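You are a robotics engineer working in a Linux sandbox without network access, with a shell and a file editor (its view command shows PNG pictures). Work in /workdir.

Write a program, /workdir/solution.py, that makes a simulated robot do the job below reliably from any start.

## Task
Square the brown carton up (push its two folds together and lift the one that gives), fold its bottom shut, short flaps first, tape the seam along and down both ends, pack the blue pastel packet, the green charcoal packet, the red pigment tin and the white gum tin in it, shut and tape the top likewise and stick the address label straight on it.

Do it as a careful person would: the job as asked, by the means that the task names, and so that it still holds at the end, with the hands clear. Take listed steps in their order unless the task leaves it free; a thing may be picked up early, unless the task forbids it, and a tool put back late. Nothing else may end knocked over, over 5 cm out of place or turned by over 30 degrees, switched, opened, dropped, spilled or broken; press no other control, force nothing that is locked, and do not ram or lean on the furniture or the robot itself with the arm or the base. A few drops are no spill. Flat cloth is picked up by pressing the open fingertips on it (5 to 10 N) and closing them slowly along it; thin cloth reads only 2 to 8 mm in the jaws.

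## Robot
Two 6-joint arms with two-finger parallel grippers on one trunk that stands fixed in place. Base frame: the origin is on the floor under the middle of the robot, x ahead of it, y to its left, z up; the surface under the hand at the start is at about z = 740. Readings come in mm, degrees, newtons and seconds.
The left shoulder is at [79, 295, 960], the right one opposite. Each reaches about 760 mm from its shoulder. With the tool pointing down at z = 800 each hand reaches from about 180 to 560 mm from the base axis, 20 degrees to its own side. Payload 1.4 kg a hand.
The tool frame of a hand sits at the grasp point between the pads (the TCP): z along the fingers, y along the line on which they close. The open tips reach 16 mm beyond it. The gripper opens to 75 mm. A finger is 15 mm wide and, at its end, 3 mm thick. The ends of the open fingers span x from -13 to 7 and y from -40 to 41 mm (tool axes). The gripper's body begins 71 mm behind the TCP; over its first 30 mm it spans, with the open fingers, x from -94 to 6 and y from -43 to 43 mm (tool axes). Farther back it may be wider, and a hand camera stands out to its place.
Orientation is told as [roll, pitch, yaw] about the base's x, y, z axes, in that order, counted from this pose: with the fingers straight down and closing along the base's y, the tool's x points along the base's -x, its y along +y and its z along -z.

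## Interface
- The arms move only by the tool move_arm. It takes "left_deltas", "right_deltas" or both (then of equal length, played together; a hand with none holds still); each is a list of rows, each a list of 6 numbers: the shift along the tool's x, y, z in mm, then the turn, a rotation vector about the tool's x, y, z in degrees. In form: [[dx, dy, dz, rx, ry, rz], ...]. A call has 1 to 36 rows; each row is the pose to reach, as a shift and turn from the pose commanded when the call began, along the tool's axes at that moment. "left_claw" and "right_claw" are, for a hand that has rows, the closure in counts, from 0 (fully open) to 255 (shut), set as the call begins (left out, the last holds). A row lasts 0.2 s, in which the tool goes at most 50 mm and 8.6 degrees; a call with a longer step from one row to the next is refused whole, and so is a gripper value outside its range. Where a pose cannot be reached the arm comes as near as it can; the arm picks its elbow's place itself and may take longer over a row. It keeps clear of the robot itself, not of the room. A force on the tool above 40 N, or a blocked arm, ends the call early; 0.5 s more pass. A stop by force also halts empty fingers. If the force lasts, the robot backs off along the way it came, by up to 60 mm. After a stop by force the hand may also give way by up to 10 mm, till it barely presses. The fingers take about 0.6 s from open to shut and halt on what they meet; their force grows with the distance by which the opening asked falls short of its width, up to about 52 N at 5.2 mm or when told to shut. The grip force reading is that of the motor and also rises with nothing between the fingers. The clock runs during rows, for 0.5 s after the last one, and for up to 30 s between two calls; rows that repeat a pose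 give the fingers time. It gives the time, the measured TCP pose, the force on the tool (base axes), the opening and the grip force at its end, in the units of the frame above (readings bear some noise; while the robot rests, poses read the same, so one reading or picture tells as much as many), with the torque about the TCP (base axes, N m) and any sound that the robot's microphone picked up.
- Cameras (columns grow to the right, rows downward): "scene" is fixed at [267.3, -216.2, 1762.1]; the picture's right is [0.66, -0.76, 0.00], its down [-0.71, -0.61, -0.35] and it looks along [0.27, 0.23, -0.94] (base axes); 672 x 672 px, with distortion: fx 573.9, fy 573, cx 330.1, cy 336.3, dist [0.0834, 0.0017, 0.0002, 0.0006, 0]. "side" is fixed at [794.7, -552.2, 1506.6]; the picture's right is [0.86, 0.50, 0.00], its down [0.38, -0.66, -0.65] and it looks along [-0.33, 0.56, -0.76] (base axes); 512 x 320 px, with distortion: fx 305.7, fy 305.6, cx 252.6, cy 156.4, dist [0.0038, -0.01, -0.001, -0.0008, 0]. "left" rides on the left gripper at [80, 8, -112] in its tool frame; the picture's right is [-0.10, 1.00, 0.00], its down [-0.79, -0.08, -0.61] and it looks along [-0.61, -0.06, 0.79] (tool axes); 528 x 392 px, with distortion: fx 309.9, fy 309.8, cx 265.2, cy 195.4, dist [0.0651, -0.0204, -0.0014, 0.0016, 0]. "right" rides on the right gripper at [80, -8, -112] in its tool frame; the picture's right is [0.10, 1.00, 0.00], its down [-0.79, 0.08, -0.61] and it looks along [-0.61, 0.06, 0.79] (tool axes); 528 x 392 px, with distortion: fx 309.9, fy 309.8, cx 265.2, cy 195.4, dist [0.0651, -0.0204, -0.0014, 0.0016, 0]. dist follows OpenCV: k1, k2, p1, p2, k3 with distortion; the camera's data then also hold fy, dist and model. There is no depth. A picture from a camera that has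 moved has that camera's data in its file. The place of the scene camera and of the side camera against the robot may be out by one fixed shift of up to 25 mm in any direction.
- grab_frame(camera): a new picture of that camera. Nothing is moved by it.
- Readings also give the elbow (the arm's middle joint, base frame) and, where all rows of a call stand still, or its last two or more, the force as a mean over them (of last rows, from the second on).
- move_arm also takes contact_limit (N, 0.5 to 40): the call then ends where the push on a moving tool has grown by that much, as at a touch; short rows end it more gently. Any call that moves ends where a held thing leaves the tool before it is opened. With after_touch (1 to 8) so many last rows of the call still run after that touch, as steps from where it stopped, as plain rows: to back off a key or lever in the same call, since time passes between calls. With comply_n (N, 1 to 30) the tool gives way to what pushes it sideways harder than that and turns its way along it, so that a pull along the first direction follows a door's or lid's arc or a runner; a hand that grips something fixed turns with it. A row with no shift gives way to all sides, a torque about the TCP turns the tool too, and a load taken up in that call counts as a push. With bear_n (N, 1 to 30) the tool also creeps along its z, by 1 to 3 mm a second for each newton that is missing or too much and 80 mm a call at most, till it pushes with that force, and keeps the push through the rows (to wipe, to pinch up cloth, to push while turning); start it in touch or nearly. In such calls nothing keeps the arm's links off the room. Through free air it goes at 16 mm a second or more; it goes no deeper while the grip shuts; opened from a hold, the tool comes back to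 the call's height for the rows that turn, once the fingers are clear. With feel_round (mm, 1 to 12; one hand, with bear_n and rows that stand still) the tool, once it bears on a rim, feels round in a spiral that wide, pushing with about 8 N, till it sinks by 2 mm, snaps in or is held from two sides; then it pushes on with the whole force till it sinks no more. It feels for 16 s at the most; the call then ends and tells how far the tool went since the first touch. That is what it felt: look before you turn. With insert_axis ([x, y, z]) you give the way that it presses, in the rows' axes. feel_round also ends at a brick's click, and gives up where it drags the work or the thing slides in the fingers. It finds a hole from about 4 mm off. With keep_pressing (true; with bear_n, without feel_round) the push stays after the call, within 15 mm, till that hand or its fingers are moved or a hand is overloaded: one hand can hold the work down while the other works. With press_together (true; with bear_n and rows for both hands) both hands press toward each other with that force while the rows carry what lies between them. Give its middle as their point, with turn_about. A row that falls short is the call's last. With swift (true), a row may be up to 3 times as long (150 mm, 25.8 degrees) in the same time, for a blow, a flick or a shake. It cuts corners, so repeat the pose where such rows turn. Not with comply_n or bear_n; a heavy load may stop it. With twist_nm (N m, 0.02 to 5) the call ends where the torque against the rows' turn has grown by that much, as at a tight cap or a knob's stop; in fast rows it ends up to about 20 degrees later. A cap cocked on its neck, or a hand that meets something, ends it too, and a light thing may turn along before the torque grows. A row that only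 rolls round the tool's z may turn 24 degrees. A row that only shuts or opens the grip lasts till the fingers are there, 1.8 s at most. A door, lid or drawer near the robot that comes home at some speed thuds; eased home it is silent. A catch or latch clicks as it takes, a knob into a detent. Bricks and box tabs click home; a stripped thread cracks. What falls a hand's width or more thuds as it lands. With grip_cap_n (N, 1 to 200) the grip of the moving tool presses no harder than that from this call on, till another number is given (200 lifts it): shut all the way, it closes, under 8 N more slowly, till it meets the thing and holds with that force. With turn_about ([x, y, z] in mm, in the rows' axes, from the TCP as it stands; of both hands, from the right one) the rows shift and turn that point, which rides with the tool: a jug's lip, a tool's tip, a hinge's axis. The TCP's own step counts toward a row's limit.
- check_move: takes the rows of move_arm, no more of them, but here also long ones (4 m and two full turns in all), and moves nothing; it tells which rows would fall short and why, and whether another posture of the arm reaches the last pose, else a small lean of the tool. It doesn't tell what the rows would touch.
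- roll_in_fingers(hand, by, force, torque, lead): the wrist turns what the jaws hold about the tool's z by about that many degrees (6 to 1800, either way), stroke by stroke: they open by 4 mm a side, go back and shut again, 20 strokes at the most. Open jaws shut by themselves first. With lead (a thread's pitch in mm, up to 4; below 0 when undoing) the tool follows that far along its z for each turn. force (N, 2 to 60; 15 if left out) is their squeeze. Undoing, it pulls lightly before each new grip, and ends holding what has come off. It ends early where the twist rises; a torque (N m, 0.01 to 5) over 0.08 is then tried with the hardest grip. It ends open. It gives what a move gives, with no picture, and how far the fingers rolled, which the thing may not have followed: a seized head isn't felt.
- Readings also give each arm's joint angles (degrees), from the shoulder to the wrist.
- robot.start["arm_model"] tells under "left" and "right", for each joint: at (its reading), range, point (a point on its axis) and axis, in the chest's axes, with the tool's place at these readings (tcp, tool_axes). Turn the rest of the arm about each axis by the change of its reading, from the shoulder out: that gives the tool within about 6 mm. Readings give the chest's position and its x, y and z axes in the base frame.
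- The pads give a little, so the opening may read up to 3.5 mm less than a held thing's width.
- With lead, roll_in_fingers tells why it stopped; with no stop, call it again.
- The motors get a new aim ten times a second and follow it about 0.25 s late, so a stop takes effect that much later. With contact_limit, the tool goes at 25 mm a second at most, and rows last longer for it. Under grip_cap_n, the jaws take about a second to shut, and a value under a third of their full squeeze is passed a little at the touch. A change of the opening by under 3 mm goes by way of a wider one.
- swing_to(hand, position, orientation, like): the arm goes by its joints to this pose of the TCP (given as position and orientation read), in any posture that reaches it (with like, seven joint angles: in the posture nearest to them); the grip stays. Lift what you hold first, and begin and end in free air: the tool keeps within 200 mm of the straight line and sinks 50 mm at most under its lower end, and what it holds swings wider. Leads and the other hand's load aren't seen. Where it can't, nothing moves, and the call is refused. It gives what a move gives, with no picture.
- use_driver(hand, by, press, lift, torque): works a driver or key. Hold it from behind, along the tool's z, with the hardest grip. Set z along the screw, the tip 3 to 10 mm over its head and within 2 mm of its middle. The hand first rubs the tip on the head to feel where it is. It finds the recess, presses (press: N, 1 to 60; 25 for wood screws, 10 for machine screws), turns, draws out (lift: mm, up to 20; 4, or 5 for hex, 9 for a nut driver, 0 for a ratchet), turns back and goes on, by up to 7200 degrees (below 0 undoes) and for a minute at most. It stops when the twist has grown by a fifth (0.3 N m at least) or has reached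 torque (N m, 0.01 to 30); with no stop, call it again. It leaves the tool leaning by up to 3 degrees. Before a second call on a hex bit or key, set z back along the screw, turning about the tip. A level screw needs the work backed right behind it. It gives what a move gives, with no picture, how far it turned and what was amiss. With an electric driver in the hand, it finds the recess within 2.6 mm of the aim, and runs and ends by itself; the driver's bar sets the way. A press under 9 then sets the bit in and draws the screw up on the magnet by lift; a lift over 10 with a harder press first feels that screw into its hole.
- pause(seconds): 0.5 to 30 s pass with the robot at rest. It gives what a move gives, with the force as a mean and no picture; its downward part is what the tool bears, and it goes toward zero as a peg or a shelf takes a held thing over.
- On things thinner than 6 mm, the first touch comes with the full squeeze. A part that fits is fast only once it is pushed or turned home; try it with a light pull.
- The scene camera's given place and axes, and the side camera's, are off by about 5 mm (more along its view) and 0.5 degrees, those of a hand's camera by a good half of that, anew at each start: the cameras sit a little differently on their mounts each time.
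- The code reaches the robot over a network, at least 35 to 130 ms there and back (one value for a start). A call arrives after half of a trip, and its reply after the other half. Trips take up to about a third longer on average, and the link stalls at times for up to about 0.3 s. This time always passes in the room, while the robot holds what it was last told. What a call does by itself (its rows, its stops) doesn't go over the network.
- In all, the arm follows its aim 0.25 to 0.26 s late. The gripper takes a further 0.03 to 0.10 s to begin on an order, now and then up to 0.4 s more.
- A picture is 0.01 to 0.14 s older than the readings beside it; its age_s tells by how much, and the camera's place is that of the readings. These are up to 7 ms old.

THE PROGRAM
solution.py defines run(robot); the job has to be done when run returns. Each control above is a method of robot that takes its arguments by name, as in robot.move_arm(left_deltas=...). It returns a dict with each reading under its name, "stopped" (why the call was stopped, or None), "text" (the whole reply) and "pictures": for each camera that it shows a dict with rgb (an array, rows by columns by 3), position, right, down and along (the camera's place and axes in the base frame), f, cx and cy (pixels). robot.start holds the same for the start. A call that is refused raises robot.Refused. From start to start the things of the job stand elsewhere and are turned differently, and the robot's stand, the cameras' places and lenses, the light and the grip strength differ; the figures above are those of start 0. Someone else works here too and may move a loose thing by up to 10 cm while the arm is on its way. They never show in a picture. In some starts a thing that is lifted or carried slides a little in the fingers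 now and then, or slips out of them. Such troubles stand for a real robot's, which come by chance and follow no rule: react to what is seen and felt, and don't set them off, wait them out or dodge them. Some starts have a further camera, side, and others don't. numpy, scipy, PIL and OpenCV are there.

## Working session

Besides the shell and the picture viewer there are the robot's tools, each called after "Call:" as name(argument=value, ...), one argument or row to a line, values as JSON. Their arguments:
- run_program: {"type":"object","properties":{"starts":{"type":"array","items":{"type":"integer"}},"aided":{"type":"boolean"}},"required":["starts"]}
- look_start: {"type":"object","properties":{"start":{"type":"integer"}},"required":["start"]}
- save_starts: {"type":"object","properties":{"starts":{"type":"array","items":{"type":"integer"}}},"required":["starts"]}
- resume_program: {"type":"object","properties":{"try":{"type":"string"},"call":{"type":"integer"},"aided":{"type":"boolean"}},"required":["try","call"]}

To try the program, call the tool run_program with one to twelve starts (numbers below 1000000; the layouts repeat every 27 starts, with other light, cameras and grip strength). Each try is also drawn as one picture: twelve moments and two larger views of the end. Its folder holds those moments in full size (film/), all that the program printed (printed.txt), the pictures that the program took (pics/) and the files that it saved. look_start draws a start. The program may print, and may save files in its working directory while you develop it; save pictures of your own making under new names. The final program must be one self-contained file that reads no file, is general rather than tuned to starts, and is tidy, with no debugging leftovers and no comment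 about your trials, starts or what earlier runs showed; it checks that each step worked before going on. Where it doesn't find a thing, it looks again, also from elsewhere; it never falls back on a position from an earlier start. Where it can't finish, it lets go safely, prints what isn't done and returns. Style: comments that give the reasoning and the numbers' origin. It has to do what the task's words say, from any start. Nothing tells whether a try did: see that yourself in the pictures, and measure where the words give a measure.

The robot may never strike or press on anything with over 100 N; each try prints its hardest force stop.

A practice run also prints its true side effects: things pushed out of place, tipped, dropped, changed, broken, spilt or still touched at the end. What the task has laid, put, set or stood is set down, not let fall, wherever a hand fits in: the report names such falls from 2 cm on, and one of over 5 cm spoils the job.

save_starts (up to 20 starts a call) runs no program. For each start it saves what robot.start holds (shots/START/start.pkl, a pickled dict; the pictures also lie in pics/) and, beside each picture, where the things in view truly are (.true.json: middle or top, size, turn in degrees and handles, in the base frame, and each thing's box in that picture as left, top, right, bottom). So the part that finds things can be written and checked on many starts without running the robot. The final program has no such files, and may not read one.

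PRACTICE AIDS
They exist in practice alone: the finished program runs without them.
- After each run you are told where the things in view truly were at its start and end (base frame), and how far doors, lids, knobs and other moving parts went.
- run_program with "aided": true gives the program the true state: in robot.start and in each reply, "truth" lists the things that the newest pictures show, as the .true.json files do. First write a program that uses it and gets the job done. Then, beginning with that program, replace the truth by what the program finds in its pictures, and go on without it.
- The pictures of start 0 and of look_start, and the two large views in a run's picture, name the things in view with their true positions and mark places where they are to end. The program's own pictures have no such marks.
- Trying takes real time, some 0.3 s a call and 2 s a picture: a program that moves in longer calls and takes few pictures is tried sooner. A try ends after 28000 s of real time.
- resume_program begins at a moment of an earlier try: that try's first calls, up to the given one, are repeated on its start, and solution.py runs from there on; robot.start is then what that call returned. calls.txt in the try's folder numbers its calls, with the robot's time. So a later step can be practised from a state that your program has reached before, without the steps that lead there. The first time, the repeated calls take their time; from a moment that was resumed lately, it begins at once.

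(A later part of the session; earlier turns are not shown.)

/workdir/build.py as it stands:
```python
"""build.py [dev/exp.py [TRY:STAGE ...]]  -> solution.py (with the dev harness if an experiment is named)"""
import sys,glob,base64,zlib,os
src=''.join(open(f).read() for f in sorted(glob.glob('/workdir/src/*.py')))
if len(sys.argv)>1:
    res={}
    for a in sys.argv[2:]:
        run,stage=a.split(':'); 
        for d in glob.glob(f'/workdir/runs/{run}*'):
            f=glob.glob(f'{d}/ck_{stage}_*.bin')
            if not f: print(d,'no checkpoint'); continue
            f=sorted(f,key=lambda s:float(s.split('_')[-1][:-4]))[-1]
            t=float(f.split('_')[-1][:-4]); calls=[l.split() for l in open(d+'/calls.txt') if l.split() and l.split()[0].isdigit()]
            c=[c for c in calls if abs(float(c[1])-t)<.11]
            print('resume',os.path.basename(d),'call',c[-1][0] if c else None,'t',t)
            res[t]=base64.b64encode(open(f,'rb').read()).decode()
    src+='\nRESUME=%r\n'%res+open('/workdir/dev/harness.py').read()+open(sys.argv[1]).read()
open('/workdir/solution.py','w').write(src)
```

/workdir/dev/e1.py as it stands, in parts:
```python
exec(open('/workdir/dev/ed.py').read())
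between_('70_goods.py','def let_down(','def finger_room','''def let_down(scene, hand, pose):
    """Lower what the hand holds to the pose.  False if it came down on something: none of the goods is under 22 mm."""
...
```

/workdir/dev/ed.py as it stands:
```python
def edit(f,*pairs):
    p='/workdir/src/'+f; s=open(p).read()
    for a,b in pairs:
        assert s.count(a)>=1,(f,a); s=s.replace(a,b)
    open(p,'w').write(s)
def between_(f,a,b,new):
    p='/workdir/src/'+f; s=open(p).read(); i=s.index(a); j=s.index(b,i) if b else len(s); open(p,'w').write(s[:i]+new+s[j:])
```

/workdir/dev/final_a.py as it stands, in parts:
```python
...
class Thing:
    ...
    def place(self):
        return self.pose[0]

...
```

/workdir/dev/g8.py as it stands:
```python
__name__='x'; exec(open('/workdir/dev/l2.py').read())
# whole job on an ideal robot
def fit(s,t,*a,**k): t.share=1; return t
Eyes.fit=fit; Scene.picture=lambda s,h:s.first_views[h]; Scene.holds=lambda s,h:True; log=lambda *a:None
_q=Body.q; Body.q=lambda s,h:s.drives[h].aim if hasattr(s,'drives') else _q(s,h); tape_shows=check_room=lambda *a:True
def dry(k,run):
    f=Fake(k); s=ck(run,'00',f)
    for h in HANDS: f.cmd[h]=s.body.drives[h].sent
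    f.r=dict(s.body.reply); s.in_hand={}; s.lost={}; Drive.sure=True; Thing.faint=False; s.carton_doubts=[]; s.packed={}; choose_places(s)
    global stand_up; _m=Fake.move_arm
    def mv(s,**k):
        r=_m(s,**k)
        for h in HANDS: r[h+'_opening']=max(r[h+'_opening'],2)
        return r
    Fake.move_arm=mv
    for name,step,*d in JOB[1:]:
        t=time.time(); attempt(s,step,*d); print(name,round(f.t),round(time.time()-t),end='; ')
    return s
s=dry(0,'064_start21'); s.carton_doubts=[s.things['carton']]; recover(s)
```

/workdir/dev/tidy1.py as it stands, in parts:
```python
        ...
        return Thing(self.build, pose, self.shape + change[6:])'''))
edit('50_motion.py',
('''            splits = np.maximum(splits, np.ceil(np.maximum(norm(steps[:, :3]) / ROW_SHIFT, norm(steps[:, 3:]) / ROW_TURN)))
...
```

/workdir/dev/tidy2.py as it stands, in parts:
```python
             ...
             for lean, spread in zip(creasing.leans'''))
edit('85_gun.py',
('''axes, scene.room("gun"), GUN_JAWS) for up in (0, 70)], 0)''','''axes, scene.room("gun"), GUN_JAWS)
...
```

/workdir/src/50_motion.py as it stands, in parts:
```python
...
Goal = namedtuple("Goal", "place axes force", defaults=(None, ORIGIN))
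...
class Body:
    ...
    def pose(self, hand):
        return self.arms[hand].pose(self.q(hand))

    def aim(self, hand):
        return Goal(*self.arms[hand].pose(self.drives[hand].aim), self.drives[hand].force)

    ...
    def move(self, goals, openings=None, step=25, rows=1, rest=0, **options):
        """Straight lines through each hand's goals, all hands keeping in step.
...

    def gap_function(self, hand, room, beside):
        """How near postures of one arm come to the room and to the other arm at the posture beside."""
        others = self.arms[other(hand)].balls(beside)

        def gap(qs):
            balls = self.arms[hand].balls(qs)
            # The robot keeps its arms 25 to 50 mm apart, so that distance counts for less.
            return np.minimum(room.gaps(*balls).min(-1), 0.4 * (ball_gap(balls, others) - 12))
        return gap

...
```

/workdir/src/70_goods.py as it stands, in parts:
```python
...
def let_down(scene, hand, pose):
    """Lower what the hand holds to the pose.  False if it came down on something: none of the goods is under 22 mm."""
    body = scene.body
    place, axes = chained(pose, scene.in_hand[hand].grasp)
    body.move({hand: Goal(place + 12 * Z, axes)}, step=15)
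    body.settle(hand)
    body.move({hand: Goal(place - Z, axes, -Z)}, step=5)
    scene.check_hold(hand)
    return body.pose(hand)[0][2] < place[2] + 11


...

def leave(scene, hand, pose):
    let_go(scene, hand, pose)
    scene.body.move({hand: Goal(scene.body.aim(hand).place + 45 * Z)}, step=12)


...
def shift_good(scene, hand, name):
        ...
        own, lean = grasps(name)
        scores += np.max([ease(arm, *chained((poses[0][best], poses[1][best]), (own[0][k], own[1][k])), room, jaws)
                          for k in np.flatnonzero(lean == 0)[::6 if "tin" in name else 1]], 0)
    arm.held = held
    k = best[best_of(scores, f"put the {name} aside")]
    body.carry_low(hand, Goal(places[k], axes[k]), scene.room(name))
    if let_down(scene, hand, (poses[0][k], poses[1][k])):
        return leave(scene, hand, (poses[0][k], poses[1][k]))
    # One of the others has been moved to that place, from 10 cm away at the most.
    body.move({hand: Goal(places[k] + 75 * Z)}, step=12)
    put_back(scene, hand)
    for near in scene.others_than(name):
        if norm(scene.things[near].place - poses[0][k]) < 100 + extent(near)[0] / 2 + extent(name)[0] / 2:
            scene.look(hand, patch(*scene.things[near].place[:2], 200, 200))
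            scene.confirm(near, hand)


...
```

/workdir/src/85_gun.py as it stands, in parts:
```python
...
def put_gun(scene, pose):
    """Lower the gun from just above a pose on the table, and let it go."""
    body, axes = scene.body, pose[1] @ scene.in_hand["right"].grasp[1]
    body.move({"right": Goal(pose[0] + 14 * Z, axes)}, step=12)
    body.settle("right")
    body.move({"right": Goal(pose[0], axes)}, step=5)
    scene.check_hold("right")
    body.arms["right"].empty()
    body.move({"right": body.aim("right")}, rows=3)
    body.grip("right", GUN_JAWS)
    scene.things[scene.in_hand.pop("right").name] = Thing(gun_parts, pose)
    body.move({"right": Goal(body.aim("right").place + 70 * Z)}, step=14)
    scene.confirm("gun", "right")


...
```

```bash
cd /workdir; for s in 1002 1004 1007 1008 1010; do echo -n "$s: "; grep -E "swing_to|pause" runs/090_start$s/calls.txt | tr '\n' ';'; echo; done; ls runs/090_start1004/film; grep -h "put_gun<" runs/091_*/moves.txt | grep -v "settle\|grip" | awk '{print $6}' | awk -F, '{printf "%s ", $3} NR%4==0{printf "| "}'; echo; cat src/45_finding.py
```

```text
1002: 102 180.1 s swing_to;103 180.9 s swing_to;126 241.0 s pause;182 363.7 s pause;211 427.3 s pause;481 928.9 s pause;510 988.8 s pause;
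1004: 144 246.3 s pause;198 360.1 s pause;235 444.7 s pause;260 478.9 s swing_to;272 503.8 s swing_to;383 729.4 s pause;389 737.7 s swing_to;391 739.7 s swing_to;559 1010.0 s pause;587 1072.4 s pause;
1007: 138 250.0 s pause;192 378.1 s pause;220 442.8 s pause;304 599.5 s swing_to;307 605.1 s swing_to;441 850.6 s pause;447 859.1 s swing_to;449 861.2 s swing_to;544 1029.9 s pause;572 1091.4 s pause;
1008: 137 242.0 s pause;180 336.8 s pause;209 401.4 s pause;409 774.6 s pause;415 783.2 s swing_to;417 785.2 s swing_to;510 944.1 s pause;539 1005.1 s pause;
1010: 100 185.3 s pause;155 303.7 s pause;181 359.6 s pause;221 418.6 s swing_to;223 423.5 s swing_to;422 782.6 s pause;428 791.2 s swing_to;430 793.2 s swing_to;524 956.0 s pause;553 1017.9 s pause;
00_0s.png
01_46s.png
02_101s.png
03_146s.png
04_214s.png
05_342s.png
06_472s.png
07_742s.png
08_872s.png
09_1026s.png
10_1266s.png
11_1446s.png
-5 1 -1 7 | -3 1 -2 3 | -2 1 -1 5 | -6 -5 -3 2 | 0 -5 -6 -6 | 6 -2 2 -3 | 5 -3 2 -3 | 2 -6 -1 -1 | -2 -4 -4 -2 | 2 -3 1 -2 | 4 -4 1 -2 | 4 -2 -1 -3 | 1 -13 -5 -7 | 7 -5 4 -1 | 8 1 9 2 | 0 -2 6 -3 | 2 -7 -4 -5 | 5 -2 0 -3 | 3 -2 1 -1 | 1 -8 1 0 | 1 -6 -2 -2 | 3 -1 1 -2 | 2 1 3 1 | -6 -5 6 1 | 0 -7 -1 -3 | 1 -3 5 -1 | 2 0 6 0 | -1 -5 1 0 | 0 -1 1 -2 | 2 -6 -3 -6 | 6 -2 -1 -4 | 0 -4 -1 -2 | 4 -5 0 -2 | 5 -6 3 0 | 3 -4 3 -1 | 5 -2 0 -3 | 2 1 13 0 | 3 -3 1 0 | 6 1 3 1 | 2 0 2 -1 | 2 -3 -2 -5 | 5 -7 1 -7 | 4 -4 0 -5 | 2 -6 0 -6 | 6 -7 0 -1 | 4 24 24 18 | 1 -3 9 3 | 7 0 13 5 | 4 0 -1 -2 | 0 


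# ---------------------------------------------------------------- finding things on the table

# The table as a plan of square cells; rows run along x, columns along y.
CELL = 4.0
PLAN = np.stack(np.meshgrid(np.arange(110, 950, CELL), np.arange(-760, 600, CELL), [0.0], indexing="ij"), -1)[:, :, 0]


def corners_of(part):
    return part.pose[0] + part.shape.corners @ part.pose[1].T


def outline_of(thing):
    return np.vstack([corners_of(part) for part in thing.parts()])


def colour_plan(eyes, views, colour, height, known=()):
    """How far the views agree, from 0 to 1, that each cell has the colour; known parts are looked past."""
    total, count = 0, 0.5
    for view in views:
        camera = eyes.camera(view)
        covered = np.zeros(view.free.shape, np.float32)
        # What has no colour in the model, as the card at the back, can only be mistaken for something white.
        for part in (part for part in known if part.colour or colour == "white"):
            corners, depths = view.project(camera, corners_of(part))
            if depths.min() > 20:
                cv2.fillConvexPoly(covered, cv2.convexHull(corners.astype(np.int32)), 1)
        pixels, depth = view.project(camera, PLAN + height * Z)
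        seen = view.shows(pixels, depth) & (view.sample(covered, pixels) == 0)
        total = total + seen * likeness(colour, view.sample(view.image, pixels))
        count = count + seen
    return (total / count).astype(np.float32)


def table_edges(eyes, views):
    """x of the table's front edge and y of its left one: where the plan turns grey along most of a line."""
    grey = colour_plan(eyes, views, "grey", TABLE)
    xs, ys = PLAN[:, 0, 0], PLAN[0, :, 1]
    step = np.r_[-np.linspace(0.2, 1, 8), np.linspace(1, 0.2, 8)]
    front = xs[np.correlate(grey[xs < 500][:, np.abs(ys + 100) < 500].mean(1), step).argmax() + 8] - CELL / 2
    near = (xs > front + 20) & (xs < 540)
    return front, ys[ys > 350][np.correlate(grey[near][:, ys > 350].mean(0), step).argmin() + 8] - CELL / 2


def candidates(eyes, views, thing, yaws, edges, known, count=3):
    """Poses at which the thing's footprint has its colours and the band round it has not, the best first."""
    scores = np.zeros((len(yaws), *PLAN.shape[:2]), np.float32)
    for colour in sorted({part.colour for part in thing.parts()} - {None, "pale"}):
        pieces = [corners_of(part) - thing.place for part in thing.parts() if part.colour == colour]
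        corners = np.vstack(pieces)
        # A white thing shows best by its lit top, the others by their sides.
        # At any one height, a tall thing also covers what lies before or behind it.
        low, high = thing.place[2] + np.sort(corners[:, 2])[[0, -1]]
        heights = [high] if colour == "white" else [low + 15, high - 30] if high - low > 90 else [(low + high) / 2]
        plan = np.min([colour_plan(eyes, views, colour, height, known) for height in heights], 0)
        # The floor tells nothing: it is as brown as a carton that juts out over it.
        plan[(PLAN[..., 0] < edges[0]) | (PLAN[..., 1] > edges[1])] = 0.5 * (colour == "brown")
        half = int(norm(corners).max() / CELL) + 6
        for score, yaw in zip(scores, yaws):
            inside = np.zeros((2 * half + 1,) * 2, np.float32)
            for piece in pieces:
                cells = (piece @ rz(yaw).T)[:, 1::-1] / CELL + half
                cv2.fillConvexPoly(inside, cv2.convexHull((16 * cells).astype(np.int32)), 1, shift=4)
            band = cv2.dilate(inside, np.ones((9, 9))) - inside
            score += cv2.filter2D(plan, -1, inside / inside.sum() - band / band.sum(), borderType=cv2.BORDER_REPLICATE)
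    for _ in range(count):
        k, i, j = np.unravel_index(scores.argmax(), scores.shape)
        yield Thing(thing.build, (PLAN[i, j] + thing.place[2] * Z, rz(yaws[k]) @ thing.axes), thing.shape), scores.max()
        scores[:, norm(PLAN - PLAN[i, j]) < 40] = -1
```

```bash
cd /workdir; cat > dev/e2.py <<'EOF'
exec(open('/workdir/dev/ed.py').read())
edit('50_motion.py',('''    def gap_function(self''','''    def ease_off(self, hand):
        """A thing that has slid in the fingers meets the table early; the hand would drop as soon as they opened."""
        here, goal = self.pose(hand), self.aim(hand)
        if here[0][2] > goal.place[2] + 7:
            self.drives[hand].trim, goal = np.zeros(6), Goal(here[0] - 3 * Z, here[1])
        self.move({hand: goal}, rows=3)

    def gap_function(self'''))
edit('85_gun.py',('''    body.move({"right": body.aim("right")}, rows=3)
''','''    body.ease_off("right")
'''))
edit('70_goods.py',('''def leave(scene, hand, pose):
''','''def leave(scene, hand, pose):
    scene.body.ease_off(hand)
'''),
('''    """Lower what the hand holds to the pose.  False if it came down on something: none of the goods is under 22 mm."""''',
'''    """Lower what the hand holds to the pose.  False if it is held up by half the height of the lowest of the goods."""'''),
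('''    # One of the others has been moved to that place, from 10 cm away at the most.
''','''    # It has slid in the fingers, or one of the others has been moved to that place, from 10 cm away at the most.
'''))
EOF
python dev/e2.py; awk 'length>120{print FILENAME":"FNR":"$0}' src/*.py; python build.py; (time python dev/g8.py) 2>&1 | tail -5; sed -n 1,60p src/75_opening.py | head -5; grep -n "def press_open" -A45 src/75_opening.py; awk '$1>222&&$1<245' runs/091_start1011/moves.txt | cut -c1-220;  awk '$1>210&&$1<232' runs/091_start80/moves.txt | cut -c1-220
```

```text
clear the table 79 3; square the carton up 128 1; stand the carton up 152 1; fold the short bottom flaps 198 7; fold the long bottom flaps 248 3; tape the bottom 369 3; turn the carton over 440 2; pack the blue packet 466 0; pack the green packet 495 0; pack the red tin 523 0; pack the white tin 553 0; fold the short top flaps 618 7; fold the long top flaps 666 2; tape the top 770 2; put the gun back 788 0; lay the label on 907 2; press the label on 959 0; 
real	0m37.627s
user	0m32.389s
sys	0m5.371s


# ---------------------------------------------------------------- making the carton up

# Where the fingertips press on the flat carton to slide it: on its two upper walls, well apart.
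102:def press_open(scene, widest):
103-    """Push the two folds together and lead the right one, which gives, up and over to the widest angle."""
104-    body, start = scene.body, scene.things["carton"].shape[CORNER] - FLAT_CORNER
105-
106-    def goals(angle, **changes):
107-        return {hand: fold_goal(scene.things["carton"], hand, angle, **changes) for hand in HANDS}
108-
109-    def follow(*stages):
110-        body.move({hand: [stage[hand] for stage in stages] for hand in HANDS}, rows=3)
111-
112-    def lag():
113-        return sum(SIDE[hand] * (body.pose(hand)[0] - body.aim(hand).place) @ u for hand in HANDS)
114-
115-    u = scene.things["carton"].axes[:, 0]
116-    scene.carton_doubts = [
117-        scene.things["carton"].changed(np.r_[share * SLIDE * u, 0, 0, 0, corner - start, np.zeros(8)])
118-        for corner, share in ((0, 0), (25, 0), (55, 0), (85, 0.8))]
119-    body.travel(goals(start, up=70, out=17), scene.room(), dict.fromkeys(HANDS, 75))
120-    if not scene.confirm("carton", *HANDS):
121-        raise GiveUp("the carton was no longer in its place")
122-    body.move(goals(start, up=20, out=17, share=0), dict.fromkeys(HANDS, 0), step=12)
123-    body.settle(*HANDS)
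124-    # The fingertips feel for the table, so as to catch folds that are only 7 mm thick.
125-    body.move({hand: goal._replace(force=-2 * Z) for hand, goal in goals(start, out=17).items()}, rows=6)
126-    follow(goals(start, share=0.2), goals(start, share=0.6), goals(start))
127-    follow(*[goals(max(angle, start)) for angle in (10, 20, 30, 45, 60, 75, 85)])
128-    # A stiff carton is first lifted flat; the hands then lag, and press the harder till it gives.
129-    for share in (1, 4, 7, 10):
130-        if lag() > 40:
131-            follow(goals(85, share=share))
132-    if abs(lag()) > 45:
133-        raise GiveUp("the carton did not open between the fingertips")
134-    follow(*[goals(85, slide=slide) for slide in (1, SLIDE / 2, SLIDE)])
135-    follow(*[goals(angle, slide=SLIDE) for angle in (95, 108, 114, 120, (120 + widest) / 2, widest)])
136-    body.wait(4)
137-    body.move({"right": [goals(angle, slide=SLIDE, up=out / 2, out=out, share=0)["right"]
138-                         for angle, out in ((120, 0), (105, 5), (90, 15), (80, 50))]})
139-    scene.things["carton"] = squared(scene.things["carton"])
140-
141-
142-def standing(pose, corner, lower, upper):
143-    """The carton with an open or shut end on a table pose; lower and upper are the folds of short and long flaps."""
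144-    foot = HEIGHT / 2 + (FLAP if lower[1] == 0 else BOARD)
145-    return Thing(carton_parts, (pose[0] + foot * Z, pose[1]), np.r_[corner, lower[::-1] * 2, upper[::-1] * 2])
146-
147-
224.0 press_open<square_up L 424,61,761 e 1,0,-2 F 1,-1,-3 ft 0,0,2 o 39 g 0 lag 11 q3 101; R 468,-383,763 e -3,-5,0 F 0,0,-1 ft 0,0,2 o 0 g 42 lag 11 q3 88;
225.0 settle<press_open L 420,61,763 e -3,0,0 F -1,0,1 ft 3,0,-2 o 19 g 0 lag 11 q3 101; R 472,-377,764 e 2,2,1 F 0,1,0 ft -4,0,1 o 0 g 41 lag 10 q3 87;
226.2 settle<press_open L 425,62,761 e 2,1,-2 F 0,-1,-1 ft 4,0,-1 o 0 g 12 lag 9 q3 101; R 469,-379,761 e -1,0,-2 F 1,0,0 ft 1,0,2 o 0 g 42 lag 12 q3 87;
227.2 settle<press_open L 419,61,763 e -3,-1,0 F -1,0,1 ft 3,-1,-2 o 0 g 12 lag 12 q3 101; R 469,-380,764 e -1,-2,1 F 1,1,2 ft 3,1,-2 o 0 g 42 lag 14 q3 87;
229.0 press_open<square_up L 418,60,741 e -5,-1,-2 F 0,-1,-3 ft 0,0,3 o 0 g 12 lag 12 q3 101; R 467,-380,740 e -3,-2,-3 F 0,0,-1 ft 0,0,1 o 0 g 42 lag 14 q3 88;
231.5 press_open<square_up L 427,40,744 e 3,-4,1 F 6,-29,-10 ft -8,26,7 o 0 g 12 lag 105 q3 99; R 471,-356,741 e 2,5,-2 F -3,26,8 ft 0,-26,0 o 0 g 41 lag 115 q3 87;
236.2 press_open<square_up L 427,57,741 e 2,12,-2 F 2,-8,-8 ft -3,8,8 o 0 g 12 lag 16 q3 99; R 476,-289,943 e 24,-82,42 F -4,19,-4 ft 0,-20,9 o 0 g 42 lag 106 q3 93;
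237.4 press_open<square_up L 427,57,741 e 3,13,-2 F 2,-8,-9 ft -2,10,8 o 0 g 12 lag 17 q3 99; R 475,-287,944 e 24,-80,43 F -4,18,-5 ft -1,-20,8 o 0 g 42 lag 105 q3 93;
238.6 press_open<square_up L 427,57,741 e 3,13,-2 F 2,-12,-12 ft -3,12,10 o 0 g 12 lag 24 q3 99; R 476,-285,943 e 24,-78,42 F -4,21,-8 ft 0,-23,11 o 0 g 42 lag 125 q3 93;
239.7 press_open<square_up L 427,57,741 e 2,12,-2 F 3,-15,-15 ft -2,16,15 o 0 g 12 lag 30 q3 99; R 476,-283,942 e 25,-76,41 F -4,24,-11 ft 4,-24,14 o 0 g 41 lag 145 q3 93;
241.3 press_open<square_up L 427,60,741 e 0,0,0 F 0,0,-1 ft -1,3,3 o 0 g 13 lag 0 q3 99; R 473,-293,945 e 0,0,0 F 0,0,0 ft 0,-3,2 o 0 g 41 lag 0 q3 93;
242.3 draw_back<recover L 427,60,740 e 0,0,-1 F 1,-2,-3 ft -6,4,5 o 0 g 12 lag 9 q3 99; R 474,-295,945 e 0,-2,1 F -1,1,-1 ft -3,-6,0 o 0 g 42 lag 7 q3 93;
244.5 grip<draw_back L 427,61,742 e 0,1,1 F 1,-2,-4 ft 0,1,1 o 15 g 0 lag 10 q3 99;
210.6 travel<press_open L 385,41,814 e -1,-1,1 F 0,1,2 ft 3,-2,-2 o 75 g 0 lag 10 q3 118; R 489,-390,815 e -1,-1,2 F 0,1,4 ft -7,-1,0 o 74 g 0 lag 4 q3 79;
213.1 press_open<square_up L 387,42,761 e 1,1,-2 F 1,0,-1 ft 0,0,2 o 35 g 0 lag 12 q3 121; R 490,-390,764 e -1,-1,1 F 1,0,0 ft 0,0,1 o 0 g 41 lag 12 q3 82;
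214.2 settle<press_open L 386,40,765 e 0,-1,2 F -1,3,4 ft -1,0,-2 o 11 g 0 lag 16 q3 120; R 491,-387,762 e 0,1,-1 F 1,1,1 ft -6,0,2 o 0 g 41 lag 10 q3 82;
215.2 settle<press_open L 389,42,761 e 3,1,-2 F 1,0,-2 ft 0,0,1 o 0 g 8 lag 14 q3 120;
216.2 settle<press_open L 383,42,763 e -3,1,0 F -1,2,3 ft 3,-1,-3 o 0 g 9 lag 11 q3 120; R 491,-390,763 e 0,-1,0 F -1,1,3 ft -4,0,2 o 0 g 41 lag 4 q3 82;
218.0 press_open<square_up L 377,44,740 e -9,3,-3 F 1,0,-1 ft 0,-1,4 o 0 g 9 lag 11 q3 122; R 489,-389,742 e -3,-1,-1 F 1,0,-2 ft 0,-1,4 o 0 g 41 lag 17 q3 82;
220.4 press_open<square_up L 390,24,747 e 0,0,4 F 6,-29,-13 ft -9,27,10 o 0 g 8 lag 102 q3 117; R 485,-370,745 e -3,2,2 F -6,27,8 ft 11,-25,-2 o 0 g 40 lag 114 q3 84;
225.2 press_open<square_up L 386,34,744 e -4,9,1 F 2,-8,-10 ft -2,9,12 o 0 g 9 lag 12 q3 117; R 493,-297,957 e 43,-76,56 F -7,18,-3 ft 4,-18,10 o 0 g 40 lag 103 q3 94;
226.4 press_open<square_up L 386,34,744 e -4,10,1 F 2,-9,-10 ft -2,10,12 o 0 g 8 lag 13 q3 117; R 493,-296,958 e 43,-74,57 F -7,18,-4 ft 4,-18,9 o 0 g 40 lag 102 q3 94;
227.6 press_open<square_up L 385,34,743 e -5,10,0 F 3,-11,-13 ft -3,13,14 o 0 g 8 lag 16 q3 117; R 493,-293,957 e 43,-72,56 F -7,20,-7 ft 6,-19,12 o 0 g 40 lag 124 q3 94;
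228.8 press_open<square_up L 385,34,743 e -5,10,0 F 3,-15,-16 ft -2,15,16 o 0 g 8 lag 21 q3 117; R 494,-291,957 e 43,-70,56 F -6,23,-11 ft 6,-23,14 o 0 g 40 lag 146 q3 94;
230.0 press_open<square_up L 385,34,743 e -5,10,0 F 4,-18,-19 ft -3,17,18 o 0 g 8 lag 25 q3 117; R 494,-290,956 e 44,-69,55 F -6,26,-14 ft 6,-24,17 o 0 g 40 lag 168 q3 94;
230.7 draw_back<recover L 385,36,745 e 0,0,0 F 0,-1,-1 ft -1,3,5 o 0 g 9 lag 0 q3 117; R 497,-297,961 e 0,0,0 F 0,0,0 ft 2,-2,1 o 0 g 41 lag 0 q3 94;
```

```bash
cd /workdir; python build.py; python -c "import solution; print('ok')"; cp solution.py dev/final_b.py
```

```text
ok
```

Call:
run_program(
  starts=[1012,1013,1014,1015,1016,1017,1018,1019,1020,1021,1022,1023],
)

```text
start 1012: the program ran to its end; ended at 1327 s after 672 calls; force stops 0; side effects: none; picture: runs/092_start1012/film.png
truly, at the start (base frame, mm): brown carton middle [323.0, -86.0, 742.0], turned -71.0 degrees; blue pastel packet middle [396.0, 153.0, 752.0], turned -160.0 degrees; brown carton inside top [281.0, -100.0, 828.0], turned -71.0 degrees; green charcoal packet middle [377.0, 330.0, 751.0], turned -97.0 degrees; red pigment tin middle [561.0, -10.0, 761.0], turned 127.0 degrees; white gum tin middle [498.0, 286.0, 758.0], turned 101.0 degrees; address label middle [610.0, 165.0, 815.0], turned -53.0 degrees; brown carton left bottom flap middle [226.0, -82.0, 749.0], turned to 0.0 degrees (shut 90.0, open 0.0); brown carton left wall middle [311.0, -53.0, 749.0], turned to 2.0 degrees (shut 90.0, open 0.0); brown carton front bottom flap middle [234.0, -117.0, 742.0], turned to 0.0 degrees (shut 90.0, open 0.0); brown carton left top flap middle [396.0, -23.0, 749.0], turned to 0.0 degrees (shut 90.0, open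 0.0); brown carton front top flap middle [411.0, -55.0, 742.0], turned to 0.0 degrees (shut 90.0, open 0.0); brown carton back wall middle [379.0, -246.0, 752.0], turned to 178.0 degrees (shut 90.0, open 0.0); brown carton back bottom flap middle [290.0, -277.0, 752.0], turned to 0.0 degrees (shut 90.0, open 0.0); brown carton back top flap middle [467.0, -215.0, 752.0], turned to 0.0 degrees (shut 90.0, open 0.0); label feeder middle [631.0, 181.0, 777.0], turned -53.0 degrees
truly, at the end (base frame, mm): brown carton middle [547.0, -190.0, 792.0], turned -69.0 degrees; blue pastel packet middle [502.0, -226.0, 758.0], turned 115.0 degrees; brown carton inside top [466.0, -221.0, 748.0], turned -69.0 degrees; red pigment tin middle [501.0, -208.0, 790.0], turned 57.0 degrees; white gum tin middle [432.0, -239.0, 787.0], turned 33.0 degrees; address label middle [427.0, -236.0, 845.0], turned -160.0 degrees; red tape gun middle [426.0, -486.0, 769.0], turned 10.0 degrees; brown carton back top flap middle [426.0, -240.0, 843.0], turned to 89.9 degrees (shut 90.0, open 0.0); brown carton back wall middle [386.0, -255.0, 792.0], turned to 91.2 degrees (shut 90.0, open 0.0)
truly, parts that move: brown carton left bottom flap turns from 90 (shut) to 0 (open) degrees: 0 at the start, 0 to 161.5 on the way, 89.7 at the end; brown carton left wall turns from 90 (shut) to 0 (open) degrees: 2 at the start, 2 to 135 on the way, 88.8 at the end; brown carton front bottom flap turns from 90 (shut) to 0 (open) degrees: 0 at the start, -7.5 to 90.4 on the way, 90 at the end; brown carton left top flap turns from 90 (shut) to 0 (open) degrees: 0 at the start, 0 to 171.8 on the way, 103.3 at the end; brown carton front top flap turns from 90 (shut) to 0 (open) degrees: 0 at the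 start, -7.3 to 90.3 on the way, 89.7 at the end; brown carton back wall turns from 90 (shut) to 0 (open) degrees: 178 at the start, 45 to 178 on the way, 91.2 at the end; brown carton back bottom flap turns from 90 (shut) to 0 (open) degrees: 0 at the start, -29.4 to 90.5 on the way, 90 at the end; brown carton back top flap turns from 90 (shut) to 0 (open) degrees: 0 at the start, -6.9 to 90.3 on the way, 89.9 at the end

start 1013: the program ran to its end; ended at 1321 s after 705 calls; force stops 0; side effects: none; picture: runs/092_start1013/film.png
truly, at the start (base frame, mm): brown carton middle [493.0, -124.0, 742.0], turned -90.0 degrees; blue pastel packet middle [410.0, 220.0, 752.0], turned 149.0 degrees; brown carton inside top [448.0, -124.0, 828.0], turned -90.0 degrees; green charcoal packet middle [308.0, 154.0, 751.0], turned 74.0 degrees; red pigment tin middle [573.0, 207.0, 761.0], turned 168.0 degrees; white gum tin middle [539.0, 49.0, 758.0], turned -38.0 degrees; address label middle [620.0, 105.0, 815.0], turned -90.0 degrees; brown carton front bottom flap middle [399.0, -124.0, 742.0], turned to 0.0 degrees (shut 90.0, open 0.0); brown carton left bottom flap middle [403.0, -89.0, 749.0], turned to 0.0 degrees (shut 90.0, open 0.0); brown carton back bottom flap middle [400.0, -294.0, 752.0], turned to 0.0 degrees (shut 90.0, open 0.0); brown carton left wall middle [493.0, -89.0, 749.0], turned to 2.0 degrees (shut 90.0, open 0.0); brown carton right bottom flap middle [404.0, -329.0, 745.0], turned to -0.0 degrees (shut 90.0, open 0.0); brown carton back wall middle [494.0, -294.0, 752.0], turned to 178.0 degrees (shut 90.0, open 0.0); brown carton right wall middle [494.0, -329.0, 745.0], turned to 2.0 degrees (shut 90.0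, open 0.0); brown carton left top flap middle [583.0, -88.0, 749.0], turned to 0.0 degrees (shut 90.0, open 0.0); brown carton front top flap middle [587.0, -123.0, 742.0], turned to 0.0 degrees (shut 90.0, open 0.0)
truly, at the end (base frame, mm): brown carton middle [539.0, -102.0, 792.0], turned -40.0 degrees; blue pastel packet middle [515.0, -154.0, 758.0], turned 142.0 degrees; brown carton inside top [483.0, -168.0, 748.0], turned -40.0 degrees; green charcoal packet middle [478.0, -203.0, 758.0], turned -39.0 degrees; red pigment tin middle [511.0, -148.0, 791.0], turned 127.0 degrees; white gum tin middle [464.0, -199.0, 787.0], turned -77.0 degrees; address label middle [462.0, -195.0, 845.0], turned -129.0 degrees; red tape gun middle [483.0, -539.0, 769.0], turned 9.0 degrees; brown carton back wall middle [431.0, -238.0, 792.0], turned to 92.3 degrees (shut 90.0, open 0.0); brown carton back top flap middle [459.0, -205.0, 843.0], turned to 90.3 degrees (shut 90.0, open 0.0)
truly, parts that move: brown carton front bottom flap turns from 90 (shut) to 0 (open) degrees: 0 at the start, -7.9 to 90.5 on the way, 90 at the end; brown carton left bottom flap turns from 90 (shut) to 0 (open) degrees: 0 at the start, 0 to 161 on the way, 89.7 at the end; brown carton back bottom flap turns from 90 (shut) to 0 (open) degrees: 0 at the start, -23.2 to 90.6 on the way, 90 at the end; brown carton left wall turns from 90 (shut) to 0 (open) degrees: 2 at the start, 2 to 135 on the way, 87.7 at the end; brown carton right bottom flap turns from 90 (shut) to 0 (open) degrees: -0 at the start, -0 to 169.1 on the way, 89.7 at the end; brown carton back wall turns from 90 (shut) to 0 (open) degrees: 178 at the start, 45 to 178 on the way, 92.3 at the end; brown carton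 right wall turns from 90 (shut) to 0 (open) degrees: 2 at the start, 2 to 135 on the way, 87.7 at the end; brown carton left top flap turns from 90 (shut) to 0 (open) degrees: 0 at the start, 0 to 160.5 on the way, 96.9 at the end

start 1014: the program ran to its end; ended at 1624 s after 856 calls; force stops 0; side effects: none; picture: runs/092_start1014/film.png
truly, at the start (base frame, mm): brown carton middle [503.0, -73.0, 742.0], turned -83.0 degrees; blue pastel packet middle [523.0, 331.0, 752.0], turned 20.0 degrees; brown carton inside top [459.0, -78.0, 828.0], turned -83.0 degrees; green charcoal packet middle [421.0, 214.0, 751.0], turned -87.0 degrees; red pigment tin middle [560.0, 113.0, 761.0], turned 32.0 degrees; white gum tin middle [489.0, 229.0, 758.0], turned 30.0 degrees; address label middle [680.0, 152.0, 815.0], turned -95.0 degrees; brown carton left bottom flap middle [410.0, -49.0, 749.0], turned to 0.0 degrees (shut 90.0, open 0.0); brown carton front bottom flap middle [410.0, -84.0, 742.0], turned to 0.0 degrees (shut 90.0, open 0.0); brown carton back bottom flap middle [430.0, -253.0, 752.0], turned to 0.0 degrees (shut 90.0, open 0.0); brown carton left wall middle [499.0, -38.0, 749.0], turned to 2.0 degrees (shut 90.0, open 0.0); brown carton right bottom flap middle [438.0, -287.0, 745.0], turned to -0.0 degrees (shut 90.0, open 0.0); brown carton back wall middle [523.0, -242.0, 752.0], turned to 178.0 degrees (shut 90.0, open 0.0); brown carton left top flap middle [588.0, -28.0, 749.0], turned to 0.0 degrees (shut 90.0, open 0.0); brown carton front top flap middle [596.0, -62.0, 742.0], turned to 0.0 degrees (shut 90.0, open 0.0); brown carton back top flap middle [616.0, -231.0, 752.0], turned to 0.0 degrees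 (shut 90.0, open 0.0)
truly, at the end (base frame, mm): brown carton middle [548.0, -36.0, 792.0], turned -44.0 degrees; blue pastel packet middle [491.0, -79.0, 758.0], turned -42.0 degrees; brown carton inside top [488.0, -99.0, 748.0], turned -44.0 degrees; green charcoal packet middle [464.0, -121.0, 758.0], turned 137.0 degrees; red pigment tin middle [510.0, -73.0, 790.0], turned -15.0 degrees; white gum tin middle [476.0, -124.0, 787.0], turned -7.0 degrees; address label middle [469.0, -123.0, 845.0], turned -133.0 degrees; red tape gun middle [526.0, -488.0, 769.0], turned 10.0 degrees
truly, parts that move: brown carton left bottom flap turns from 90 (shut) to 0 (open) degrees: 0 at the start, 0 to 158.8 on the way, 89.7 at the end; brown carton front bottom flap turns from 90 (shut) to 0 (open) degrees: 0 at the start, -6.8 to 90.4 on the way, 89.9 at the end; brown carton back bottom flap turns from 90 (shut) to 0 (open) degrees: 0 at the start, -22.4 to 90.5 on the way, 89.9 at the end; brown carton left wall turns from 90 (shut) to 0 (open) degrees: 2 at the start, 2 to 135 on the way, 87.7 at the end; brown carton right bottom flap turns from 90 (shut) to 0 (open) degrees: -0 at the start, -0 to 166.5 on the way, 89.7 at the end; brown carton back wall turns from 90 (shut) to 0 (open) degrees: 178 at the start, 45 to 178 on the way, 92.3 at the end; brown carton left top flap turns from 90 (shut) to 0 (open) degrees: 0 at the start, -0.5 to 160.6 on the way, 96.6 at the end; brown carton front top flap turns from 90 (shut) to 0 (open) degrees: 0 at the start, -5.7 to 90.4 on the way, 90.1 at the end
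the red tin was no longer in its place; trying again
the red tin was no longer in its place; trying again
the tape does not show all along the seam and down both ends; trying again

start 1015: the program ran to its end; ended at 1333 s after 669 calls; force stops 0; side effects: none; picture: runs/092_start1015/film.png
truly, at the start (base frame, mm): brown carton middle [455.0, -15.0, 742.0], turned -90.0 degrees; blue pastel packet middle [415.0, 195.0, 752.0], turned -87.0 degrees; brown carton inside top [410.0, -15.0, 828.0], turned -90.0 degrees; green charcoal packet middle [352.0, 282.0, 751.0], turned -3.0 degrees; red pigment tin middle [295.0, 161.0, 761.0], turned 75.0 degrees; white gum tin middle [539.0, 209.0, 758.0], turned 145.0 degrees; address label middle [620.0, 205.0, 815.0], turned -90.0 degrees; brown carton front bottom flap middle [361.0, -15.0, 742.0], turned to 0.0 degrees (shut 90.0, open 0.0); brown carton left bottom flap middle [365.0, 20.0, 749.0], turned to 0.0 degrees (shut 90.0, open 0.0); brown carton back bottom flap middle [361.0, -185.0, 752.0], turned to 0.0 degrees (shut 90.0, open 0.0); brown carton left wall middle [455.0, 20.0, 749.0], turned to 2.0 degrees (shut 90.0, open 0.0); brown carton right bottom flap middle [365.0, -220.0, 745.0], turned to -0.0 degrees (shut 90.0, open 0.0); brown carton back wall middle [455.0, -185.0, 752.0], turned to 178.0 degrees (shut 90.0, open 0.0); brown carton left top flap middle [545.0, 20.0, 749.0], turned to 0.0 degrees (shut 90.0, open 0.0); brown carton front top flap middle [549.0, -15.0, 742.0], turned to 0.0 degrees (shut 90.0, open 0.0); brown carton back top flap middle [549.0, -185.0, 752.0], turned to 0.0 degrees (shut 90.0, open 0.0)
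truly, at the end (base frame, mm): brown carton middle [525.0, 10.0, 792.0], turned -41.0 degrees; blue pastel packet middle [504.0, -41.0, 758.0], turned 141.0 degrees; brown carton inside top [468.0, -56.0, 748.0], turned -41.0 degrees; green charcoal packet middle [463.0, -89.0, 758.0], turned -41.0 degrees; red pigment tin middle [489.0, -32.0, 790.0], turned 34.0 degrees; white gum tin middle [449.0, -83.0, 787.0], turned 106.0 degrees; address label middle [445.0, -85.0, 845.0], turned -130.0 degrees; red tape gun middle [473.0, -438.0, 769.0], turned 9.0 degrees
truly, parts that move: brown carton front bottom flap turns from 90 (shut) to 0 (open) degrees: 0 at the start, -5 to 90.5 on the way, 90 at the end; brown carton left bottom flap turns from 90 (shut) to 0 (open) degrees: 0 at the start, -0.2 to 162.9 on the way, 89.7 at the end; brown carton back bottom flap turns from 90 (shut) to 0 (open) degrees: 0 at the start, -31.5 to 90.5 on the way, 90 at the end; brown carton left wall turns from 90 (shut) to 0 (open) degrees: 2 at the start, 2 to 135 on the way, 87.7 at the end; brown carton right bottom flap turns from 90 (shut) to 0 (open) degrees: -0 at the start, -0 to 166.3 on the way, 89.7 at the end; brown carton back wall turns from 90 (shut) to 0 (open) degrees: 178 at the start, 45 to 178 on the way, 92.3 at the end; brown carton left top flap turns from 90 (shut) to 0 (open) degrees: 0 at the start, 0 to 161.5 on the way, 97.5 at the end; brown carton front top flap turns from 90 (shut) to 0 (open) degrees: 0 at the start, -8.9 to 90.4 on the way, 90.2 at the end

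start 1016: the program ran to its end; ended at 1380 s after 723 calls; force stops 0; side effects: none; picture: runs/092_start1016/film.png
truly, at the start (base frame, mm): brown carton middle [455.0, -165.0, 742.0], turned -90.0 degrees; blue pastel packet middle [432.0, 157.0, 752.0], turned 62.0 degrees; brown carton inside top [410.0, -165.0, 828.0], turned -90.0 degrees; green charcoal packet middle [313.0, 100.0, 751.0], turned 71.0 degrees; red pigment tin middle [536.0, 170.0, 761.0], turned -88.0 degrees; white gum tin middle [633.0, -43.0, 758.0], turned 91.0 degrees; address label middle [620.0, 55.0, 815.0], turned -90.0 degrees; brown carton left bottom flap middle [365.0, -130.0, 749.0], turned to 0.0 degrees (shut 90.0, open 0.0); brown carton front bottom flap middle [361.0, -165.0, 742.0], turned to 0.0 degrees (shut 90.0, open 0.0); brown carton left wall middle [455.0, -130.0, 749.0], turned to 2.0 degrees (shut 90.0, open 0.0); brown carton back bottom flap middle [361.0, -335.0, 752.0], turned to 0.0 degrees (shut 90.0, open 0.0); brown carton left top flap middle [545.0, -130.0, 749.0], turned to 0.0 degrees (shut 90.0, open 0.0); brown carton right bottom flap middle [365.0, -370.0, 745.0], turned to -0.0 degrees (shut 90.0, open 0.0); brown carton back wall middle [455.0, -335.0, 752.0], turned to 178.0 degrees (shut 90.0, open 0.0); brown carton front top flap middle [549.0, -165.0, 742.0], turned to 0.0 degrees (shut 90.0, open 0.0); brown carton right wall middle [455.0, -370.0, 745.0], turned to 2.0 degrees (shut 90.0, open 0.0)
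truly, at the end (base frame, mm): blue pastel packet middle [518.0, -217.0, 758.0], turned -58.0 degrees; brown carton inside top [482.0, -219.0, 748.0], turned -60.0 degrees; green charcoal packet middle [463.0, -248.0, 758.0], turned -62.0 degrees; red pigment tin middle [511.0, -205.0, 790.0], turned -151.0 degrees; white gum tin middle [457.0, -238.0, 787.0], turned 31.0 degrees; address label middle [450.0, -247.0, 845.0], turned -152.0 degrees; red tape gun middle [477.0, -587.0, 769.0], turned 11.0 degrees; brown carton back top flap middle [447.0, -246.0, 843.0], turned to 89.8 degrees (shut 90.0, open 0.0); brown carton back wall middle [410.0, -268.0, 793.0], turned to 92.3 degrees (shut 90.0, open 0.0)
truly, parts that move: brown carton left bottom flap turns from 90 (shut) to 0 (open) degrees: 0 at the start, 0 to 161.2 on the way, 89.7 at the end; brown carton front bottom flap turns from 90 (shut) to 0 (open) degrees: 0 at the start, -7.9 to 90.4 on the way, 89.9 at the end; brown carton left wall turns from 90 (shut) to 0 (open) degrees: 2 at the start, 2 to 135 on the way, 87.7 at the end; brown carton back bottom flap turns from 90 (shut) to 0 (open) degrees: 0 at the start, -21.1 to 90.4 on the way, 89.9 at the end; brown carton left top flap turns from 90 (shut) to 0 (open) degrees: 0 at the start, 0 to 160.5 on the way, 96.6 at the end; brown carton right bottom flap turns from 90 (shut) to 0 (open) degrees: -0 at the start, -0 to 166.4 on the way, 89.7 at the end; brown carton back wall turns from 90 (shut) to 0 (open) degrees: 178 at the start, 45 to 178 on the way, 92.3 at the end; brown carton front top flap turns from 90 (shut) to 0 (open) degrees: 0 at the start, -6.8 to 90.4 on the way, 90.2 at the end

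start 1017: the program ran to its end; ended at 1423 s after 763 calls; force stops 1, the hardest at 40 N; side effects: none; picture: runs/092_start1017/film.png
truly, at the start (base frame, mm): blue pastel packet middle [561.0, -28.0, 752.0], turned -117.0 degrees; brown carton inside top [462.0, -239.0, 828.0], turned -97.0 degrees; green charcoal packet middle [421.0, -18.0, 751.0], turned -85.0 degrees; red pigment tin middle [580.0, 130.0, 761.0], turned 151.0 degrees; white gum tin middle [501.0, 95.0, 758.0], turned 158.0 degrees; address label middle [716.0, -58.0, 815.0], turned -77.0 degrees; brown carton front bottom flap middle [413.0, -233.0, 742.0], turned to 0.0 degrees (shut 90.0, open 0.0); brown carton left bottom flap middle [421.0, -198.0, 749.0], turned to 0.0 degrees (shut 90.0, open 0.0); brown carton back bottom flap middle [393.0, -402.0, 752.0], turned to 0.0 degrees (shut 90.0, open 0.0); brown carton left wall middle [510.0, -209.0, 749.0], turned to 2.0 degrees (shut 90.0, open 0.0); brown carton right bottom flap middle [393.0, -437.0, 745.0], turned to -0.0 degrees (shut 90.0, open 0.0); brown carton back wall middle [487.0, -412.0, 752.0], turned to 178.0 degrees (shut 90.0, open 0.0); brown carton right wall middle [483.0, -448.0, 745.0], turned to 2.0 degrees (shut 90.0, open 0.0); brown carton left top flap middle [600.0, -219.0, 749.0], turned to 0.0 degrees (shut 90.0, open 0.0); brown carton front top flap middle [599.0, -255.0, 742.0], turned to 0.0 degrees (shut 90.0, open 0.0); brown carton back top flap middle [580.0, -423.0, 752.0], turned to 0.0 degrees (shut 90.0, open 0.0)
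truly, at the end (base frame, mm): brown carton middle [483.0, -258.0, 792.0], turned -71.0 degrees; blue pastel packet middle [439.0, -289.0, 758.0], turned -70.0 degrees; brown carton inside top [401.0, -285.0, 748.0], turned -71.0 degrees; red pigment tin middle [433.0, -277.0, 790.0], turned -167.0 degrees; address label middle [363.0, -303.0, 845.0], turned -163.0 degrees; brown carton right top flap middle [425.0, -364.0, 834.0], turned to 97.5 degrees (shut 90.0, open 0.0); brown carton back top flap middle [361.0, -305.0, 843.0], turned to 90.1 degrees (shut 90.0, open 0.0); brown carton right wall middle [440.0, -404.0, 792.0], turned to 87.7 degrees (shut 90.0, open 0.0); brown carton back wall middle [320.0, -319.0, 792.0], turned to 92.3 degrees (shut 90.0, open 0.0); brown carton front top flap middle [442.0, -271.0, 843.0], turned to 90.2 degrees (shut 90.0, open 0.0); brown carton right bottom flap middle [425.0, -363.0, 745.0], turned to 89.7 degrees (shut 90.0, open 0.0); red tape gun middle [527.0, -634.0, 769.0], turned 10.0 degrees; brown carton back bottom flap middle [361.0, -305.0, 742.0], turned to 90.0 degrees (shut 90.0, open 0.0); brown carton left top flap middle [378.0, -213.0, 832.0], turned to 99.5 degrees (shut 90.0, open 0.0)
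truly, parts that move: brown carton front bottom flap turns from 90 (shut) to 0 (open) degrees: 0 at the start, -7.5 to 90.5 on the way, 90 at the end; brown carton left bottom flap turns from 90 (shut) to 0 (open) degrees: 0 at the start, 0 to 167.8 on the way, 89.7 at the end; brown carton back bottom flap turns from 90 (shut) to 0 (open) degrees: 0 at the start, -22.6 to 90.5 on the way, 90 at the end; brown carton left wall turns from 90 (shut) to 0 (open) degrees: 2 at the start, 2 to 135 on the way, 87.7 at the end; brown carton right bottom flap turns from 90 (shut) to 0 (open) degrees: -0 at the start, -0 to 164.2 on the way, 89.7 at the end; brown carton back wall turns from 90 (shut) to 0 (open) degrees: 178 at the start, 45 to 178 on the way, 92.3 at the end; brown carton right wall turns from 90 (shut) to 0 (open) degrees: 2 at the start, 2 to 135 on the way, 87.7 at the end; brown carton left top flap turns from 90 (shut) to 0 (open) degrees: 0 at the start, 0 to 164.8 on the way, 99.5 at the end
the red tin was no longer in its place; trying again
a move through free air was stopped; trying again

start 1018: the program ran to its end; ended at 1372 s after 722 calls; force stops 0; side effects: none; picture: runs/092_start1018/film.png
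truly, at the start (base frame, mm): brown carton middle [505.0, -165.0, 742.0], turned -90.0 degrees; blue pastel packet middle [465.0, 45.0, 752.0], turned -87.0 degrees; brown carton inside top [460.0, -165.0, 828.0], turned -90.0 degrees; green charcoal packet middle [385.0, 50.0, 751.0], turned -94.0 degrees; red pigment tin middle [431.0, 172.0, 761.0], turned 148.0 degrees; white gum tin middle [341.0, -52.0, 758.0], turned 88.0 degrees; address label middle [670.0, 55.0, 815.0], turned -90.0 degrees; brown carton front bottom flap middle [411.0, -165.0, 742.0], turned to 0.0 degrees (shut 90.0, open 0.0); brown carton left bottom flap middle [415.0, -130.0, 749.0], turned to 0.0 degrees (shut 90.0, open 0.0); brown carton back bottom flap middle [411.0, -335.0, 752.0], turned to 0.0 degrees (shut 90.0, open 0.0); brown carton right bottom flap middle [415.0, -370.0, 745.0], turned to -0.0 degrees (shut 90.0, open 0.0); brown carton left wall middle [505.0, -130.0, 749.0], turned to 2.0 degrees (shut 90.0, open 0.0); brown carton back wall middle [505.0, -335.0, 752.0], turned to 178.0 degrees (shut 90.0, open 0.0); brown carton right wall middle [505.0, -370.0, 745.0], turned to 2.0 degrees (shut 90.0, open 0.0); brown carton left top flap middle [595.0, -130.0, 749.0], turned to 0.0 degrees (shut 90.0, open 0.0); brown carton front top flap middle [599.0, -165.0, 742.0], turned to 0.0 degrees (shut 90.0, open 0.0)
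truly, at the end (base frame, mm): brown carton middle [566.0, -175.0, 792.0], turned -61.0 degrees; blue pastel packet middle [535.0, -211.0, 758.0], turned -60.0 degrees; brown carton inside top [490.0, -218.0, 748.0], turned -61.0 degrees; green charcoal packet middle [479.0, -241.0, 758.0], turned 118.0 degrees; red pigment tin middle [522.0, -204.0, 790.0], turned 88.0 degrees; white gum tin middle [466.0, -244.0, 787.0], turned 27.0 degrees; address label middle [456.0, -244.0, 845.0], turned -151.0 degrees; red tape gun middle [526.0, -589.0, 769.0], turned 10.0 degrees; brown carton back top flap middle [455.0, -245.0, 843.0], turned to 90.3 degrees (shut 90.0, open 0.0); brown carton back wall middle [418.0, -266.0, 792.0], turned to 92.3 degrees (shut 90.0, open 0.0); brown carton right top flap middle [529.0, -290.0, 832.0], turned to 99.4 degrees (shut 90.0, open 0.0)
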